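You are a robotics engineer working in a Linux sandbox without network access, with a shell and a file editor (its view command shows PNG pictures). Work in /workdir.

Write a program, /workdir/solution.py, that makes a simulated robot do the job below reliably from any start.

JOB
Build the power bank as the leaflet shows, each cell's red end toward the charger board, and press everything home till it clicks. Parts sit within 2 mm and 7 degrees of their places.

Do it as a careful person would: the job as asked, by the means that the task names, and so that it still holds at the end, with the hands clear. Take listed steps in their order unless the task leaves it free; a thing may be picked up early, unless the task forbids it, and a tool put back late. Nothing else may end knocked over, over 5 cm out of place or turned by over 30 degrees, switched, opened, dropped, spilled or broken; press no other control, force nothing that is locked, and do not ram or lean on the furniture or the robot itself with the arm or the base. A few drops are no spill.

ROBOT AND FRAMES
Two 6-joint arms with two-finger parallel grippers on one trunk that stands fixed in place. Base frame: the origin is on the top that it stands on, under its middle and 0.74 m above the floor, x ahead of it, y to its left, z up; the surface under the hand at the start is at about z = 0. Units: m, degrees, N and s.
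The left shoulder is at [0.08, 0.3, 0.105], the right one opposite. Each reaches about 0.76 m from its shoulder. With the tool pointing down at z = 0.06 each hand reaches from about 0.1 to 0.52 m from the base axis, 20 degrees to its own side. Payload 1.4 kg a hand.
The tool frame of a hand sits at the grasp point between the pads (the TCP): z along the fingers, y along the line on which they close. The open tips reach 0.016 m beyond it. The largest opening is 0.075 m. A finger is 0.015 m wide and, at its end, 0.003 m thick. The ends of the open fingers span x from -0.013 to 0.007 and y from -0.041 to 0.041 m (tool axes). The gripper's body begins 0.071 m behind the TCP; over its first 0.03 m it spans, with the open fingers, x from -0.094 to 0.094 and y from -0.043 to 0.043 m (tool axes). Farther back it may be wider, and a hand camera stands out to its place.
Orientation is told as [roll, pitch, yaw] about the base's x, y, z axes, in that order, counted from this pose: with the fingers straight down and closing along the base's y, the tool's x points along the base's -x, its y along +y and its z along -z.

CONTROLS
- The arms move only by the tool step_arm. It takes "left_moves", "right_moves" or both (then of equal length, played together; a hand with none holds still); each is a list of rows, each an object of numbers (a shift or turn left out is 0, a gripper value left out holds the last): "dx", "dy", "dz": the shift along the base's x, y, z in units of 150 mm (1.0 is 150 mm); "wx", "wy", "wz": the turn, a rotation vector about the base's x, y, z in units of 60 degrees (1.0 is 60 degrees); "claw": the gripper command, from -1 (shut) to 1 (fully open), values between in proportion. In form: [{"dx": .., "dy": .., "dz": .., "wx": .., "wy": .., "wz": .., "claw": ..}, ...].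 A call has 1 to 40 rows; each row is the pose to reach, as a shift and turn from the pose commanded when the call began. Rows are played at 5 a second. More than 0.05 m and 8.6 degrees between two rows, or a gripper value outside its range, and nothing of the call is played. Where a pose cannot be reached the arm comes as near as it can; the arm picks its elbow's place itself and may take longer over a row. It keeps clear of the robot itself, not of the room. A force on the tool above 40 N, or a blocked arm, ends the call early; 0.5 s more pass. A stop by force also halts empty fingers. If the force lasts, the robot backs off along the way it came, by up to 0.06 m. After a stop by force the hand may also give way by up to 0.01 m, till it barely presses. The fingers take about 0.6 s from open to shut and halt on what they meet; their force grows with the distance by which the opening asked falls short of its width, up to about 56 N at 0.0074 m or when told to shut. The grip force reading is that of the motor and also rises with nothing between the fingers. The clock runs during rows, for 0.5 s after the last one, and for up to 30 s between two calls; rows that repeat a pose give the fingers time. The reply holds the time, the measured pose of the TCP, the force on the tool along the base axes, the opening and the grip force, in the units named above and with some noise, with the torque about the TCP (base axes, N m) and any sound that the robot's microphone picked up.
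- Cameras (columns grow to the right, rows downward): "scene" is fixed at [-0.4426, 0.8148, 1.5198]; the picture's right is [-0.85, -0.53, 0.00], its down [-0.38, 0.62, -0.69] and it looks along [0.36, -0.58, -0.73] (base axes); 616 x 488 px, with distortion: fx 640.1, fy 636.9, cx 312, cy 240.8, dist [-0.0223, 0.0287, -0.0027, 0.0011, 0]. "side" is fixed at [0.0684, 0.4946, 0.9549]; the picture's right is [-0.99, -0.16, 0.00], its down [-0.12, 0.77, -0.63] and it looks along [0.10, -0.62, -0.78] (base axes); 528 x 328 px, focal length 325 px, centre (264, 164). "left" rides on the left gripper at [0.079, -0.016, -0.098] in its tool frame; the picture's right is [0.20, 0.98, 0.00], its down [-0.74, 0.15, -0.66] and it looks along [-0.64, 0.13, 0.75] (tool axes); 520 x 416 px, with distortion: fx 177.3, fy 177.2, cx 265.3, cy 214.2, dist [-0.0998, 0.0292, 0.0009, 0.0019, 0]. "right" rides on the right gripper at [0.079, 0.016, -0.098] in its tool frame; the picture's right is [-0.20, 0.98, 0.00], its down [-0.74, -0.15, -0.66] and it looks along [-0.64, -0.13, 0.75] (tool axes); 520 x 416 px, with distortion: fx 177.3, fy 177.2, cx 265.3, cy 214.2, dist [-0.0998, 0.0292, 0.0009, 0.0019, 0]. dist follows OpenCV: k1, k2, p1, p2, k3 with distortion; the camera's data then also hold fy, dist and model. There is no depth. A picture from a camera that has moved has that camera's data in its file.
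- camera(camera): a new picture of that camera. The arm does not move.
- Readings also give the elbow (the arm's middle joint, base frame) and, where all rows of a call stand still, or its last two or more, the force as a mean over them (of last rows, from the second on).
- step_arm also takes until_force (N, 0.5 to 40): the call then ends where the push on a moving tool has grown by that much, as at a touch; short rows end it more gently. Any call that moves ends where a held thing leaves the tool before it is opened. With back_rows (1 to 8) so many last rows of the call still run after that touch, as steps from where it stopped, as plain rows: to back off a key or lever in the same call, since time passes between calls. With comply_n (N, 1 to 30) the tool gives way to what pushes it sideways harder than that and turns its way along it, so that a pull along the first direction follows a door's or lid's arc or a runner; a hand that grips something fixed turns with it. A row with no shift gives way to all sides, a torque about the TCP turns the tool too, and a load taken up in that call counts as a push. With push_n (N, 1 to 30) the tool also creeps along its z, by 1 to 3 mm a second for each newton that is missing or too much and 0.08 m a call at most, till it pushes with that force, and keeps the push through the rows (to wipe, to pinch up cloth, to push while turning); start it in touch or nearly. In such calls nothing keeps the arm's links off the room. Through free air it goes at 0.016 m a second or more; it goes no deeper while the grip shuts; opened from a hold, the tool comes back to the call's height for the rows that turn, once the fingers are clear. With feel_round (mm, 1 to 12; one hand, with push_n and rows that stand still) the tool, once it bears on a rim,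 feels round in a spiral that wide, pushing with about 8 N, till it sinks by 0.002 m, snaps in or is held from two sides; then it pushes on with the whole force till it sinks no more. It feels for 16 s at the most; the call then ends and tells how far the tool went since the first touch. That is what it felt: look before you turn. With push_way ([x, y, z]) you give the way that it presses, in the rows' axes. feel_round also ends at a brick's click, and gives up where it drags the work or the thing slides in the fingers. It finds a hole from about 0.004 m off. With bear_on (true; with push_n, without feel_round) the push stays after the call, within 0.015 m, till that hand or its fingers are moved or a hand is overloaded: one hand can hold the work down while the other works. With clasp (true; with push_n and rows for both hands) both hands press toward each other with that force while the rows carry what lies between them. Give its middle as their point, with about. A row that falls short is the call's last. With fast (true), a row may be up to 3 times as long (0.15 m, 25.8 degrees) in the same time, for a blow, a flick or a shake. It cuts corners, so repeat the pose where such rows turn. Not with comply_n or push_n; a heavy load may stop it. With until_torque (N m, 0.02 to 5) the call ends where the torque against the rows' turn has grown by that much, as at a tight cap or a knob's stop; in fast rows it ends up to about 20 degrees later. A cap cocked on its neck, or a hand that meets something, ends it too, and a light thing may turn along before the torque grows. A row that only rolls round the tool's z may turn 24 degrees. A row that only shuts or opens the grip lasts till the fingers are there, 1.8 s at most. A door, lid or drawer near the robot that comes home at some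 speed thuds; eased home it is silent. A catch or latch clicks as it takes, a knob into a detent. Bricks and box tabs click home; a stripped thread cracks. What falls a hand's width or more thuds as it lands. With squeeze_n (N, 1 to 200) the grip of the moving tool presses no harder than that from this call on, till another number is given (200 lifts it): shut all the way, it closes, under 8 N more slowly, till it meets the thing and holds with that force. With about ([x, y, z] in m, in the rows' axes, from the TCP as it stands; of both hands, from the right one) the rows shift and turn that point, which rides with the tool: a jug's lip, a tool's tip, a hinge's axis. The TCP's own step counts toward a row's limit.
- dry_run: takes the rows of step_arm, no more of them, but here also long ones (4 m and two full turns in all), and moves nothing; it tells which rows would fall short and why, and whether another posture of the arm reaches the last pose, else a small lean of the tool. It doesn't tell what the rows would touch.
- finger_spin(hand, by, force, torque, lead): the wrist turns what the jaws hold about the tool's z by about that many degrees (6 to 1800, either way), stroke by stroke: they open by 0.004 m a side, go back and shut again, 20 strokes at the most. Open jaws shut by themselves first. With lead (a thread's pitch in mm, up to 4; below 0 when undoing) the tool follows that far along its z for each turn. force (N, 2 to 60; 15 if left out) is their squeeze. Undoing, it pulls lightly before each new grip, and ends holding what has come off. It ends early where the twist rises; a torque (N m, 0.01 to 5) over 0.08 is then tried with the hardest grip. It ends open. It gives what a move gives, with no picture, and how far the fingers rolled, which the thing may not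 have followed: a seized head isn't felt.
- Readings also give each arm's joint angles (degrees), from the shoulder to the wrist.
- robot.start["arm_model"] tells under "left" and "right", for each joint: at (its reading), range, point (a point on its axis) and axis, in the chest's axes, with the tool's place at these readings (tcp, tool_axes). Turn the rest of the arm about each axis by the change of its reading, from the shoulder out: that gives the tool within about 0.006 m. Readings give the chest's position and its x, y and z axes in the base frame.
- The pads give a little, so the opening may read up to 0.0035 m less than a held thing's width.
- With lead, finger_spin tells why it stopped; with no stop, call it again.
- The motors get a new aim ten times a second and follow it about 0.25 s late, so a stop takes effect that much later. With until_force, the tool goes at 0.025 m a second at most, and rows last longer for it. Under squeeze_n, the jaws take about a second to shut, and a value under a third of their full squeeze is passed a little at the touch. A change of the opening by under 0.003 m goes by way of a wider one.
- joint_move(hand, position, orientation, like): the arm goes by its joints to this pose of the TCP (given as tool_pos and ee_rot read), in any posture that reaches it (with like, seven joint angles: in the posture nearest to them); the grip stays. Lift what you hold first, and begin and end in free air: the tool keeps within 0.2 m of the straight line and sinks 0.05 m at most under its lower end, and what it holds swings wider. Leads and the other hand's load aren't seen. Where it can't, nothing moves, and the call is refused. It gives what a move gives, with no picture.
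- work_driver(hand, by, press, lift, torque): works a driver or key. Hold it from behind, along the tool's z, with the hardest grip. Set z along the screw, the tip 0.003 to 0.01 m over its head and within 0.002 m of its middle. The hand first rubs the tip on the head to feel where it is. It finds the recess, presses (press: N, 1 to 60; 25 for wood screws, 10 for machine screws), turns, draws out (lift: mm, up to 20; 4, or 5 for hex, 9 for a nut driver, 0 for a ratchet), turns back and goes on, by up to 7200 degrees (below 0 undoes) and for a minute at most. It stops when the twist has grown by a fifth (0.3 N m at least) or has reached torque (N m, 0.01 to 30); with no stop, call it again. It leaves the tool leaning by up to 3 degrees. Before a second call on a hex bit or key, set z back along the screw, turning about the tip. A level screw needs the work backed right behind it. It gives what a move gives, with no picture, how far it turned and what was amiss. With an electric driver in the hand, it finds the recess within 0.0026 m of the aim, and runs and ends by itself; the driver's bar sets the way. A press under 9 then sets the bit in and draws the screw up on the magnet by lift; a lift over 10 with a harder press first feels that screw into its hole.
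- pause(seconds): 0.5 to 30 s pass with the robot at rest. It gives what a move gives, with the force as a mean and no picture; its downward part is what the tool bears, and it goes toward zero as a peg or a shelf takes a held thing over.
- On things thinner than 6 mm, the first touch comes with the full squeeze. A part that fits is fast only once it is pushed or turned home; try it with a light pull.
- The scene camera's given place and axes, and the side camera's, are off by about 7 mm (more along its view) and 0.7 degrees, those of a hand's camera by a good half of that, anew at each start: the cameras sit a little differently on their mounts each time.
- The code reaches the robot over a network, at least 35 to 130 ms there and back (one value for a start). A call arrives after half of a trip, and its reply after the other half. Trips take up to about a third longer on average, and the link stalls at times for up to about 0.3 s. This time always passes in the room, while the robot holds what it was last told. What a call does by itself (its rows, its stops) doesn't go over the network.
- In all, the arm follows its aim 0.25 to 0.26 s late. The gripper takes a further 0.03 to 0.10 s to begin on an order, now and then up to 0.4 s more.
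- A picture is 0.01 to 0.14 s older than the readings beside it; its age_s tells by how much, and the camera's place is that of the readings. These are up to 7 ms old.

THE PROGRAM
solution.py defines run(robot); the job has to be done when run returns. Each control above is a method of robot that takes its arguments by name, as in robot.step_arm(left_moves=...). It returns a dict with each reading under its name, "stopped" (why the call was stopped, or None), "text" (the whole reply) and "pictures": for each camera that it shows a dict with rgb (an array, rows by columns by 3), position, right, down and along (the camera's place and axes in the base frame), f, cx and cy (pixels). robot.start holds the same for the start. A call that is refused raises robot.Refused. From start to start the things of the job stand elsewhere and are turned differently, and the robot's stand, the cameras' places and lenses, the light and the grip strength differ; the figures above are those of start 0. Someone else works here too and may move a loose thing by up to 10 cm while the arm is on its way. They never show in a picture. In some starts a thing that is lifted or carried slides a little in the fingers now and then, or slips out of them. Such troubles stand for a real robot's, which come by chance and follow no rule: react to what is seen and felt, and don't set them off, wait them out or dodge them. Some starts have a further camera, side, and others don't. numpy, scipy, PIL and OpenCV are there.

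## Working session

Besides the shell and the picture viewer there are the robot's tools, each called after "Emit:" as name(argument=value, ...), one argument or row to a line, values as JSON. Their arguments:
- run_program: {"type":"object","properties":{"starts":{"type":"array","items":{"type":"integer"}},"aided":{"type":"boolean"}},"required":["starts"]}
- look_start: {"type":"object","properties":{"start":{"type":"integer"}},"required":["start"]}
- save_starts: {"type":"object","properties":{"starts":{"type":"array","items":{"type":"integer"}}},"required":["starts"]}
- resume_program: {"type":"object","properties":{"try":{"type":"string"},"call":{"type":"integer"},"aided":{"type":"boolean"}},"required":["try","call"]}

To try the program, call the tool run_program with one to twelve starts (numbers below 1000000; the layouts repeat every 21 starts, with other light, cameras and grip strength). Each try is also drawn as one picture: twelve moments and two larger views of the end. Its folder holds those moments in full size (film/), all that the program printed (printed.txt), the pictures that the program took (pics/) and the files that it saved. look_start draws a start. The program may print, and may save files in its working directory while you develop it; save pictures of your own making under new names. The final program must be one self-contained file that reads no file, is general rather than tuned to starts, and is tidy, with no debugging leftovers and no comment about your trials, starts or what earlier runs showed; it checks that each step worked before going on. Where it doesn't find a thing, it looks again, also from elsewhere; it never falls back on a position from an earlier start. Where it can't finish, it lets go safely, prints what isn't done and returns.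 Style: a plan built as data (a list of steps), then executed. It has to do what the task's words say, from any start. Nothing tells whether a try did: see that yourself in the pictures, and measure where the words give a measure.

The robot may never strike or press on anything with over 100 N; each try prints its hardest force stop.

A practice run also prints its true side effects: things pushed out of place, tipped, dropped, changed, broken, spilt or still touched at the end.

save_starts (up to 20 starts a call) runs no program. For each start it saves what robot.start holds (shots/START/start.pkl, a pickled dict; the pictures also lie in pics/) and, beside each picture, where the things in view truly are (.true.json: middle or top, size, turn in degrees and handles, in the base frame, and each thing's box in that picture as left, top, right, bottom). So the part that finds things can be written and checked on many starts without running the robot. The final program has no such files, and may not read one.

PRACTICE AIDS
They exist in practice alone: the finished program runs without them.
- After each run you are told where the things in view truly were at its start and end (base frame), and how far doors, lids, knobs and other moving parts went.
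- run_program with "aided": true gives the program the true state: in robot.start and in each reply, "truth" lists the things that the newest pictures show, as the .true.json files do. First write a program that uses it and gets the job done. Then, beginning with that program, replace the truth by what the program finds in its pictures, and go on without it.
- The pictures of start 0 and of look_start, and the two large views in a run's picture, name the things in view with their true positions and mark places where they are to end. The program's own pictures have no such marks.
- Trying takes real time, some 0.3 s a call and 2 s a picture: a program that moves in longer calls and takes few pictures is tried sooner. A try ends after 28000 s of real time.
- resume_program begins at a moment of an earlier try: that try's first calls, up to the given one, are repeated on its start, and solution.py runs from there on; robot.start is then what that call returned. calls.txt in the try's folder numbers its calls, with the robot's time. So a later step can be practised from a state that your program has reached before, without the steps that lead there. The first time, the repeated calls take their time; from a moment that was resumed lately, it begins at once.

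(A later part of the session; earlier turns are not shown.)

```bash
cd /workdir && wc -l src/*.py && cat src/a_geom.py src/b_shapes.py src/c_vision.py
```

```text
  105 src/a_geom.py
  234 src/b_shapes.py
  245 src/c_vision.py
  203 src/d_arm.py
   92 src/e_kit.py
  112 src/f_room.py
  122 src/g_grips.py
  228 src/h_bench.py
  146 src/i_work.py
   19 src/j_plan.py
 1506 total
"""Builds the power bank with the right arm, guided by its hand camera.

Lengths are in mm and angles in degrees. A pose is a 4 x 4 matrix. The hand's frame is the
tool's, moved out to the middle between the fingertips. A part's frame lies in the middle of
its underside and has the shell's axes once the part is seated; the shell's x runs from the
board to the far end.
"""
import contextlib
import functools
import itertools
from dataclasses import dataclass, field

import cv2
import numpy as np
from scipy.spatial import ConvexHull
from scipy.spatial.transform import Rotation


class Trouble(Exception):
    """An attempt did not come off; the step may be tried again."""


class Unreachable(Trouble):
    """The arm cannot get to a pose; it has not moved."""


# ---------------------------------------------------------------- poses

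def frame(origin=(0, 0, 0), turn=(0, 0, 0)):
    """The pose with this origin and this rotation vector."""
    pose = np.eye(4)
    pose[:3, :3] = cv2.Rodrigues(np.radians(np.array(turn, float)))[0]
    pose[:3, 3] = origin
    return pose


def from_axes(origin, x, y, z):
    u, _, v = np.linalg.svd(np.array([x, y, z], float).T)
    pose = frame(origin)
    pose[:3, :3] = u @ v
    return pose


def inverse(pose):
    out = np.eye(4)
    out[:3, :3] = pose[:3, :3].T
    out[:3, 3] = -pose[:3, :3].T @ pose[:3, 3]
    return out


def carry(pose, points):
    return np.asarray(points, float) @ pose[:3, :3].T + pose[:3, 3]


def nudged(pose, step):
    """The pose shifted by step[:3] and turned about its own origin by step[3:], in outer axes."""
    out = frame(turn=step[3:]) @ pose
    out[:3, 3] = pose[:3, 3] + step[:3]
    return out


def offset(pose, origin):
    """The step that takes origin to pose; undoes nudged."""
    turn = Rotation.from_matrix(pose[:3, :3] @ origin[:3, :3].T).as_rotvec(degrees=True)
    return np.r_[pose[:3, 3] - origin[:3, 3], turn]


def raised(pose, height):
    return frame((0, 0, height)) @ pose


def length(vectors):
    return np.linalg.norm(vectors, axis=-1)


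def unit(vectors):
    vectors = np.asarray(vectors, float)
    return vectors / np.maximum(length(vectors), 1e-12)[..., None]


def heading(vector):
    return np.degrees(np.arctan2(vector[1], vector[0]))


def direction(angle):
    return np.array([np.cos(np.radians(angle)), np.sin(np.radians(angle)), 0])


def wrapped(angle):
    return (angle + 180) % 360 - 180


def angle_between(a, b):
    return np.degrees(np.arccos(np.clip(unit(a) @ unit(b), -1, 1)))


def spread(*deviations):
    return np.diag(np.square(deviations, dtype=float))


UP = np.array([0, 0, 1.0])
DOWN = frame(turn=(0, 180, 0))
TIP = frame((0, 0, 16))


# ---------------------------------------------------------------- shapes

# For each colour, the mix of red, green and blue that rises at an edge into it.
TINTS = {
    'white': (1, 0, 0), 'black': (-0.6, -0.8, -0.6), 'green': (-0.8, 1, -0.4),
    'red': (1, -1, 0), 'orange': (0.8, -0.2, -0.6), 'yellow': (0.5, 0.3, -0.8),
    'blue': (-0.7, -0.5, 1.1), 'cyan': (-0.3, 0.4, 0.4), 'gap': (0.7, 0, -1.1),
    'silver': (0.5, 0, 0.5), 'circuit': (-1, 1.2, -0.5), 'peg': (0.5, -1.5, 0), 'plus': (1, -1, 0),
}
COLOURS, TINT_TABLE = list(TINTS), np.array(list(TINTS.values()))


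@dataclass
class Edges:
    """Points on edges, each with the way along the edge, the way into its colour, and that colour."""
    points: np.ndarray
    along: np.ndarray
    inward: np.ndarray
    colours: np.ndarray

    def __getitem__(self, chosen):
        return Edges(*(column[chosen] for column in vars(self).values()))

    def __len__(self):
        return len(self.points)

    @staticmethod
    def joined(pieces):
        return Edges(*(np.concatenate(column) for column in zip(*(vars(p).values() for p in pieces))))


def line(a, b, inward, colour, step=2.0):
    a, b = np.array(a, float), np.array(b, float)
    count = max(1, round(length(b - a) / step))
    points = a + (np.arange(count)[:, None] + 0.5) / count * (b - a)
    return Edges(points, *(np.array([row] * count) for row in (unit(b - a), unit(inward), COLOURS.index(colour))))


def rectangle(x, y, z, colour, step=1.5):
    corners = np.array([(x[0], y[0], z), (x[1], y[0], z), (x[1], y[1], z), (x[0], y[1], z)], float)
    return [line(a + 0.1 * (b - a), b - 0.1 * (b - a), np.cross(UP, b - a), colour, step)
            for a, b in zip(corners, np.roll(corners, -1, 0))]


class Solid:
    """A convex body. Its outline serves to fit poses if it has a colour, or one to stand out against."""

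    def __init__(self, points, colour=None, against=None, step=2.0):
        hull = ConvexHull(np.array(points, float))
        self.corners, self.colour = hull.points[hull.vertices], colour
        self.planes = np.unique(hull.equations.round(5) + 0.0, axis=0)
        self.middle = self.corners.mean(0)
        self.radius = length(self.corners - self.middle).max()
        self.edges = None
        if colour or against:
            touches = np.abs(self.corners @ self.planes[:, :3].T + self.planes[:, 3]) < 0.003
            pieces, faces = [], []
            for i, j in itertools.combinations(range(len(self.corners)), 2):
                normals = self.planes[touches[i] & touches[j], :3]
                if len(normals) == 2:
                    inward = normals.sum(0) * (1 if against else -1)
                    pieces.append(line(self.corners[i], self.corners[j], inward, colour or against, step))
                    faces += [normals] * len(pieces[-1])
            self.edges, self.faces = Edges.joined(pieces), np.array(faces)

    def outline(self, eye):
        facing = np.einsum('nij,nj->ni', self.faces, eye - self.edges.points) > 0
        return self.edges[facing[:, 0] != facing[:, 1]]

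    def distance(self, points):
        return (points @ self.planes[:, :3].T + self.planes[:, 3]).max(-1)

    def crossing(self, eye, points, margin=0.0):
        """How far before each point the ray from the eye enters the body (nan: it does not)."""
        rays = points - eye
        rate = unit(rays) @ self.planes[:, :3].T
        reach = (margin - self.planes[:, 3] - self.planes[:, :3] @ eye) / np.where(rate == 0, 1e-9, rate)
        enter = np.where(rate < 0, reach, 0).max(1)
        leave = np.where(rate >= 0, reach, np.inf).min(1)
        return np.where(leave > enter, length(rays) - enter, np.nan)


def box(x, y, z, colour=None, **options):
    return Solid(list(itertools.product(x, y, z)), colour, **options)


def rod(a, b, radius, colour=None, sides=20, **options):
    a, b = np.array(a, float), np.array(b, float)
    across = np.linalg.svd((b - a)[None])[2][1:]
    ring = np.array([direction(360 * k / sides)[:2] for k in range(sides)]) @ across
    ring *= 2 * radius / (1 + np.cos(np.pi / sides))
    return Solid(np.vstack([a + ring, b + ring]), colour, **options)


def slab(x, y, z, rounding, colour, **options):
    """A plate with rounded corners that reaches x and y to either side."""
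    arc = [rounding * (direction(a)[:2] - 1) + (x, y) for a in (0, 45, 90)]
    return Solid([(u * p[0], v * p[1], h) for p in arc for u in (-1, 1) for v in (-1, 1) for h in z],
                 colour, **options)


class Shape:
    """Solids, and marks: edges on their upper faces."""

    def __init__(self, solids, marks=()):
        self.solids, self.marks = solids, list(marks)
        self.corners = np.vstack([s.corners for s in solids])
        self.middle = (self.corners.min(0) + self.corners.max(0)) / 2
        self.radius = length(self.corners - self.middle).max()

    def edges(self, eye):
        """The edges that can be seen from the eye, which is given in the shape's frame."""
        pieces = [m[m.points[:, 2] < eye[2]] for m in self.marks]
        for solid in self.solids:
            if solid.edges is not None:
                outline = solid.outline(eye)
                beside = outline.points - 0.4 * outline.inward
                for other in self.solids:
                    if other is not solid and solid.colour and other.colour == solid.colour:
                        free = np.isnan(other.crossing(eye, beside))
                        outline, beside = outline[free], beside[free]
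                pieces.append(outline)
        edges = Edges.joined(pieces)
        return edges[~self.hides(eye, edges.points, -0.15)]

    def hides(self, eye, points, margin):
        hidden = np.zeros(len(points), bool)
        for solid in self.solids:
            hidden |= solid.crossing(eye, points, margin) > 0
        return hidden

    def distance(self, points):
        return np.min([solid.distance(points) for solid in self.solids], 0)


def finger_points(side, opening):
    """A finger's front and back corners, inside and outside, at its tip, its knee and its root."""
    levels = ((0, 7, -6.9, 0, 2.8), (-26.7, 6.9, -29, 1.3, 7.7), (-51, 7.1, -49.6, 2.5, 17.7))
    return np.array([[(x, side * (opening / 2 + y), z) for x in (front, back) for y in (inner, outer)]
                     for z, front, back, inner, outer in levels])


def finger_edges(opening):
    """The fingers' outline as the hand camera sees it, when nearly shut or fully open."""
    pieces = []
    for side in (-1, 1):
        tip, knee, root = finger_points(side, opening)
        inner = 2 if side < 0 or opening > 55 else 0
        for a, b, start, end, inward, step in (
                (tip[1], knee[1], 0.15, 0.85, (0, -side, 0), 2), (knee[1], root[1], 0.1, 1, (0, -side, 0), 2),
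                (tip[0], tip[1], 0.35, 0.65, (-1, 0, 0), 0.2), (tip[inner], root[inner], 0.1, 0.8, (0, side, 0), 3)):
            pieces.append(line(a + start * (b - a), a + end * (b - a), inward, 'black', step))
    return Edges.joined(pieces)


def finger_skin(side):
    """Points all over a finger of the shut hand, a little longer and thicker than it looks."""
    corners = finger_points(side, 0)
    corners[:, 1::2, 1] += 0.7 * side
    rings = [np.array([np.interp(depth, -corners[:, 0, 2], column) for column in corners.reshape(3, 12).T]).reshape(4, 3)
             for depth in np.r_[0:12:1.5, 12:52:3]]
    return np.vstack([np.linspace(ring[k], ring[k + 2], int(length(ring[k + 2] - ring[k]) / 2.5) + 2)
                      for ring in rings for k in (0, 1)]) + (0, 0, 1)
< truncated lines 311-335 >
...    side = s * np.cross(UP, arm)
            marks.append(line(middle + 1.5 * arm + 0.6 * side, middle + 2.5 * arm + 0.6 * side, -side, 'plus'))
    return Shape(solids, marks)


def board_shape():
    sockets = [((-11.3, 2.1), (14.45, 27.3)), ((-11.3, 2.1), (-27.3, -14.45))]
    solids = [box((-11.6, 11.6), (-30, 30), (0, 1.6), 'circuit'),
              rod((5.35, -11.35, 1.6), (5.35, -11.35, 8), 1.6, 'peg', 8, step=1.2)]
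    solids += [box(x, y, (1.6, 7.3)) for x, y in sockets]
    for s in (-1, 1):
        solids += [box((7.35 * s, 8.3 * s), (-6.8, 12.8), (1.6, 3.1), 'peg'),
                   box((-7.8, 7.8), (3 + 9.3 * s, 3 + 10.3 * s), (1.6, 3.1), 'peg')]
    return Shape(solids, [edge for x, y in sockets for edge in rectangle(x, y, 7.3, 'silver', 2.5)])


def display_shape():
    bars = [rectangle((-4.55, 4.55), (y - 1.15, y + 1.15), 15.2, 'cyan') for y in (-5.45, -1.82, 1.82, 5.45)]
    return Shape([box((-7, 7), (-9, 9), (0, 15.2), 'black', step=1.2)], sum(bars, []))


def strip_shape(colour):
    discs = [rod((1.5 * s, y, 8.6), (1.9 * s, y, 8.6), 5, sides=12, against=colour)
             for y in (-22.1, 0, 22.1) for s in (-1, 1)]
    return Shape([box((-1.5, 1.5), (-31, 31), (0, 16.5), colour)] + discs)


def strap_shape():
    wedges = [Solid([(x, y + w * s, z) for x in (-7, 7) for s in (-1, 1) for w, z in ((1.5, 0), (4.7, 4.4))], 'orange')
              for y in (-11, 11)]
    return Shape([box((-7, 7), (-34, 34), (4.4, 6), 'orange')] + wedges)


def lid_shape():
    return Shape([slab(89, 34, (3, 5.4), 4.3, 'blue', step=3), box((-86.5, 86.5), (-31.5, 31.5), (1, 3))],
                 rectangle((-81.5, -65.7), (-6.8, 12.4), 5.4, 'gap'))


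SHAPES = {
    'shell': shell_shape(), 'board': board_shape(), 'display': display_shape(),
    'strap': strap_shape(), 'lid': lid_shape(),
    'cap': Shape([rod((0, 0, 0), (0, 0, 15), 4, 'blue')]),
    'cell': Shape([rod((-23, 0, 0), (32.2, 0, 0), 8.9, 'green'), rod((-32.2, 0, 0), (-23, 0, 0), 9, 'red')]),
    'red strip': strip_shape('red'), 'yellow strip': strip_shape('yellow'), 'black strip': strip_shape('black'),
}


# ---------------------------------------------------------------- pictures

# For each colour, its first and last hue, its least and most saturation, and its least value.
HUES = {
    'red': (-15, 16, 0.42, 1, 0.15), 'orange': (16, 36, 0.45, 1, 0.2), 'yellow': (36, 62, 0.45, 1, 0.2),
    'green': (105, 170, 0.38, 1, 0.1), 'circuit': (95, 175, 0.13, 1, 0.1), 'cyan': (172, 210, 0.22, 1, 0.33),
    'blue': (206, 240, 0.28, 1, 0.15), 'table': (90, 168, 0.09, 0.33, 0.25),
}


class Lens:
    def __init__(self, picture):
        self.focal = np.array([picture['f'], picture.get('fy', picture['f'])])
        self.centre = np.array([picture['cx'], picture['cy']]) - 0.5
        self.bend = picture.get('dist', (0, 0, 0, 0, 0))
        self.size = np.array(picture['rgb'].shape[1::-1])

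    def bent(self, flat):
        k1, k2, p1, p2, k3 = self.bend
        x, y = flat[..., 0], flat[..., 1]
        r = x * x + y * y
        gain = 1 + r * (k1 + r * (k2 + r * k3))
        return np.stack([x * gain + 2 * p1 * x * y + p2 * (r + 2 * x * x),
                         y * gain + 2 * p2 * x * y + p1 * (r + 2 * y * y)], -1)

    def pixels(self, points):
        return self.bent(points[..., :2] / np.maximum(points[..., 2:], 1)) * self.focal + self.centre

    def rays(self, pixels):
        flat = wanted = (np.asarray(pixels, float) - self.centre) / self.focal
        for _ in range(20):
            flat = flat + 0.6 * (wanted - self.bent(flat))
        return np.concatenate([flat, np.ones_like(flat[..., :1])], -1)

    def holds(self, pixels, border=4):
        return ((pixels > border) & (pixels < self.size - 1 - border)).all(-1)


def sample(image, pixels, way=cv2.INTER_CUBIC):
    flat = np.clip(pixels.reshape(-1, 2), -9, 9999).astype(np.float32)
    rows = np.vstack([flat, np.zeros((512 - len(flat) % 512, 2), np.float32)]).reshape(-1, 512, 2)
    values = cv2.remap(image, rows, None, way, borderMode=cv2.BORDER_REPLICATE)
    return values.reshape(-1, *image.shape[2:])[:len(flat)].reshape(pixels.shape[:-1] + image.shape[2:])


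@dataclass
class Fit:
    """A pose found in a picture, with the share of the edges in view that bear it out."""
    pose: np.ndarray
    doubt: np.ndarray
    support: float = 0.0
    seen: float = 0.0


class View:
    """A picture of the hand camera, with the hand's pose and opening when it was taken."""

    def __init__(self, rgb, lens, joints, hand, mount, opening):
        self.rgb, self.lens, self.joints, self.opening = rgb, lens, joints, opening
        self.hand, self.mount = hand, mount

    @property
    def camera(self):
        return self.hand @ self.mount

    def mask(self, colour):
        hue, saturation, value = hsv_of(self)
        if colour in ('white', 'silver'):
            return (value > 0.36) & (saturation < 0.2) & ((np.abs(hue - 190) > 110) | (saturation < 0.06))
        if colour == 'black':
            return (value < 0.3) & (saturation < 0.3)
        if colour == 'shade':
            return (value < 0.62 * cv2.morphologyEx(value, cv2.MORPH_CLOSE, np.ones((17, 17)))) & (value < 0.25)
        first, last, palest, fullest, darkest = HUES[colour]
        return ((hue - first) % 360 < last - first) & (saturation > palest) & (saturation <= fullest) & (value > darkest)

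    def shows(self, colour, points):
        """1 for the points that show the colour, 0 for those that do not, nan for those out of sight."""
        shown = sample(self.mask(colour).astype(np.uint8), self.pixels(points), cv2.INTER_NEAREST)
        return np.where(self.in_sight(points), shown, np.nan)

    def patches(self, colour, height):
        """The patches of a colour as rectangles on a level: middle, length, width and heading."""
        mask = cv2.morphologyEx(self.mask(colour).astype(np.uint8), cv2.MORPH_CLOSE, np.ones((3, 3), np.uint8))
        for contour in cv2.findContours(mask, cv2.RETR_EXTERNAL, cv2.CHAIN_APPROX_NONE)[0]:
            if cv2.contourArea(contour) >= 6:
                points = self.on_level(contour[::len(contour) // 40 + 1, 0], height)
                if length(points - self.camera[:3, 3]).max() < 520:
                    middle, (a, b), angle = cv2.minAreaRect(points[:, :2].astype(np.float32))
                    yield np.r_[middle, height], max(a, b), min(a, b), angle + 90 * (b > a)

    def tint_at(self, points, colour):
        return sample(self.rgb, self.pixels(points)) @ TINTS[colour]

    def pixels(self, points):
        return self.lens.pixels(carry(inverse(self.camera), points))

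    def on_level(self, pixels, height):
        """Where the rays through these pixels meet the level plane at that height."""
        rays, eye = self.lens.rays(pixels) @ self.camera[:3, :3].T, self.camera[:3, 3]
        return eye + rays * ((height - eye[2]) / np.minimum(rays[..., 2], -1e-3))[..., None]

    def in_sight(self, points, others=()):
        """Which points are in the picture and hidden neither by the hand nor by the other shapes."""
        eye, clear = self.camera[:3, 3], self.lens.holds(self.pixels(points))
        hand = [(FINGERS[s], self.hand @ frame((0, s * self.opening / 2, 0))) for s in (-1, 1)]
        for shape, pose in hand + [(GRIPPER, self.hand)] + list(others):
            middle = carry(pose, shape.middle) - eye
            near = clear & (length(np.cross(unit(points - eye), middle)) < shape.radius + 2)
            if near.any():
                back = inverse(pose)
                clear[near] = ~shape.hides(carry(back, eye), carry(back, points[near]), 0.7)
        return clear

    def edges(self, shape, pose, others=()):
        """The shape's edges in sight, and which share of those that face the camera they are."""
        edges = shape.edges(carry(inverse(pose), self.camera[:3, 3]))
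        clear = self.in_sight(carry(pose, edges.points), others)
        return edges[clear], clear.sum() / max(len(edges), 1)

    def traced(self, edges, pose):
        """The edges' pixels, and there the ways along them and into their colour."""
        lay = inverse(self.camera) @ pose
        pixels, ahead, inside = (self.lens.pixels(carry(lay, edges.points + 0.05 * way))
                                 for way in (0, edges.along, edges.inward))
        along = unit(ahead - pixels)
        across = along[:, ::-1] * (1, -1)
        return pixels, along, across * np.sign((across * (inside - pixels)).sum(1))[:, None]

    def misses(self, edges, pose, reach):
        """How many pixels off the picture shows each edge, how surely, and how a step would move it."""
        pixels, along, across = self.traced(edges, pose)
        steps = np.arange(-reach - 1, reach + 1.1, 0.5)
        grid = (pixels[:, None, None] + steps[:, None, None] * across[:, None, None] +
                np.array([-0.8, 0, 0.8])[:, None] * along[:, None, None])
        profile = np.einsum('nstc,nc->ns', sample(self.rgb, grid), TINT_TABLE[edges.colours]) / 3
        rise, steps = profile[:, 2:] - profile[:, :-2], steps[2:-2]
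        before, here, after = rise[:, :-2], rise[:, 1:-1], rise[:, 2:]
        merit = np.where((here >= before) & (here > after), np.minimum(here, 30), 0)
        best = np.arange(len(edges)), (merit * np.exp(-0.8 * (steps / reach) ** 2)).argmax(1)
        vertex = (before - after)[best] / np.minimum((before - 2 * here + after)[best], -1e-6)
        points, back = carry(pose, edges.points), inverse(self.camera)
        moves = np.stack([((self.lens.pixels(carry(back, points + 0.01 * axis)) - pixels) * across).sum(1)
                          for axis in np.eye(3)], 1) / 0.01
        turns = np.radians(np.cross(points - pose[:3, 3], moves))
        return (steps[best[1]] + np.clip(vertex, -2, 2) / 4, np.clip(merit[best] / 8 - 0.3, 0, 1),
                np.hstack([moves, turns]), edges.colours)

    def fit(self, shape, guess, doubt, others=(), start=None, reach=4):
        """The shape's pose in this picture; doubt is the covariance of the guess."""
        pose = guess if start is None else start
        for turn, reach in enumerate((reach, reach, (reach + 2) // 2, 2, 2, 2)):
            if turn % 2 == 0:
                edges, seen = self.edges(shape, pose, others)
            if len(edges) < 8:
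                return Fit(guess, doubt)
            step, cover, agree = settle_edges([self.misses(edges, pose, reach)], offset(guess, pose), doubt, reach)
            pose = nudged(pose, step)
        return Fit(pose, cover, agree, seen)

    def likeness(self, shape, pose, others=()):
        """The least share, over the shape's colours, of its edges that have their colour inside them."""
        edges, _ = self.edges(shape, pose, others)
        if len(edges) < 8:
            return 0
        pixels, _, across = self.traced(edges, pose)
        shares = [1]
        for index in np.unique(edges.colours):
            mine = edges.colours == index
            if COLOURS[index] in (*HUES, 'black', 'silver') and mine.sum() >= 6:
                mask = self.mask(COLOURS[index]).astype(np.uint8)
                inside = [sample(mask, pixels[mine] + k * across[mine], cv2.INTER_NEAREST) for k in (1, 2, 3)]
                shares.append(np.max(inside, 0).mean())
        return min(shares)

    def search(self, shape, poses, span, others=(), keep=3, step=1.5):
        """Those of the poses, each shifted on its level by up to span, that suit the picture best."""
        found = []
        for pose in poses:
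            edges, seen = self.edges(shape, pose, others)
            if len(edges) < 8:
                continue
            edges = edges[::len(edges) // 70 + 1]
            pixels, _, across = self.traced(edges, pose)
            points = carry(pose, edges.points)
            rates = np.array([self.pixels(points + axis) - pixels for axis in np.eye(3)[:2]])
            axes = [np.linspace(-span, span, 2 * int(min(span * np.median(length(r)) / step, 24)) + 3) for r in rates]
            shifts = np.stack(np.meshgrid(*axes), -1).reshape(-1, 2)
            spots = np.rint(pixels + np.tensordot(shifts, rates, 1)).astype(int)
            u, v = np.clip(spots, 0, self.lens.size - 1).transpose(2, 0, 1)
            mix = (across[:, :, None] * TINT_TABLE[edges.colours][:, None]).reshape(-1, 6).astype(np.float32)
            rise = np.einsum('snc,nc->sn', slopes_of(self)[v, u], mix)
            merit = np.clip(rise / 7, -0.3, 1).mean(1) * min(1, 0.5 + seen)
            found.append((merit.max(), frame((*shifts[merit.argmax()], 0)) @ pose))
        return [pose for _, pose in sorted(found, key=lambda f: -f[0])[:keep]]


@functools.lru_cache(4)
def hsv_of(view):
    return cv2.split(cv2.cvtColor(cv2.GaussianBlur(view.rgb, (0, 0), 0.6) / 255, cv2.COLOR_RGB2HSV))


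@functools.lru_cache(2)
def slopes_of(view):
    soft = cv2.GaussianBlur(view.rgb, (0, 0), 1.0)
    return np.dstack([cv2.Sobel(soft, cv2.CV_32F, *way) / 8 for way in ((1, 0), (0, 1))])


def settle_edges(measures, pull, doubt, reach):
    """The step that best meets the measured edges and the guess, its covariance, and the share met."""
    miss, sure, slope, colours = (np.concatenate(column) for column in zip(*measures))
    blurs = colours[:, None] == np.unique(colours)
    slope, pull = np.c_[slope, blurs], np.r_[pull, np.zeros(blurs.shape[1])]
    prior = np.eye(len(pull)) / 0.3 ** 2
    prior[:6, :6] = np.linalg.inv(doubt)
    worth = min(1, 40 / len(miss)) / 0.3 ** 2
    step = np.zeros(len(pull))
    for width in reach * np.array([1, 0.6, 0.4, 0.3]):
        weight = worth * sure / (1 + ((miss - slope @ step) / width) ** 2) ** 2
        cover = np.linalg.inv(slope.T @ (slope * weight[:, None]) + prior)
        step = cover @ (slope.T @ (weight * miss) + prior @ pull)
    agree = (np.abs(miss - slope @ step) < 0.8) & (sure > 0.3)
    return step[:6], cover[:6, :6], agree.mean()


def find_mount(views, given):
    """The camera's true pose in the hand's frame, from the outline of the fingers in the views."""
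    alike = [View(v.rgb, v.lens, v.joints, np.eye(4), given, v.opening) for v in views]
    edges = [finger_edges(v.opening) for v in views]
    open_views = [v for v in alike if v.opening > 70]
    bright = cv2.GaussianBlur(np.percentile([v.rgb.mean(2) for v in open_views], 80, 0).astype(np.float32), (0, 0), 1)
    outline = finger_edges(75)

    def contrast(shift):
        pixels, _, across = open_views[0].traced(outline, frame(shift))
        return np.minimum(sample(bright, pixels - 1.5 * across) - sample(bright, pixels + 1.5 * across), 50).mean()

    pose = frame(max(itertools.product(range(-12, 13, 2), range(-10, 11, 2), range(-12, 13, 4)), key=contrast))
    for reach in (5, 4, 3, 2, 2, 2):
        measures = [v.misses(e, pose, reach) for v, e in zip(alike, edges)]
        step, _, _ = settle_edges(measures, offset(np.eye(4), pose), spread(5, 5, 5, 0.3, 0.3, 0.3), reach)
        pose = nudged(pose, step)
    return inverse(pose) @ given
```

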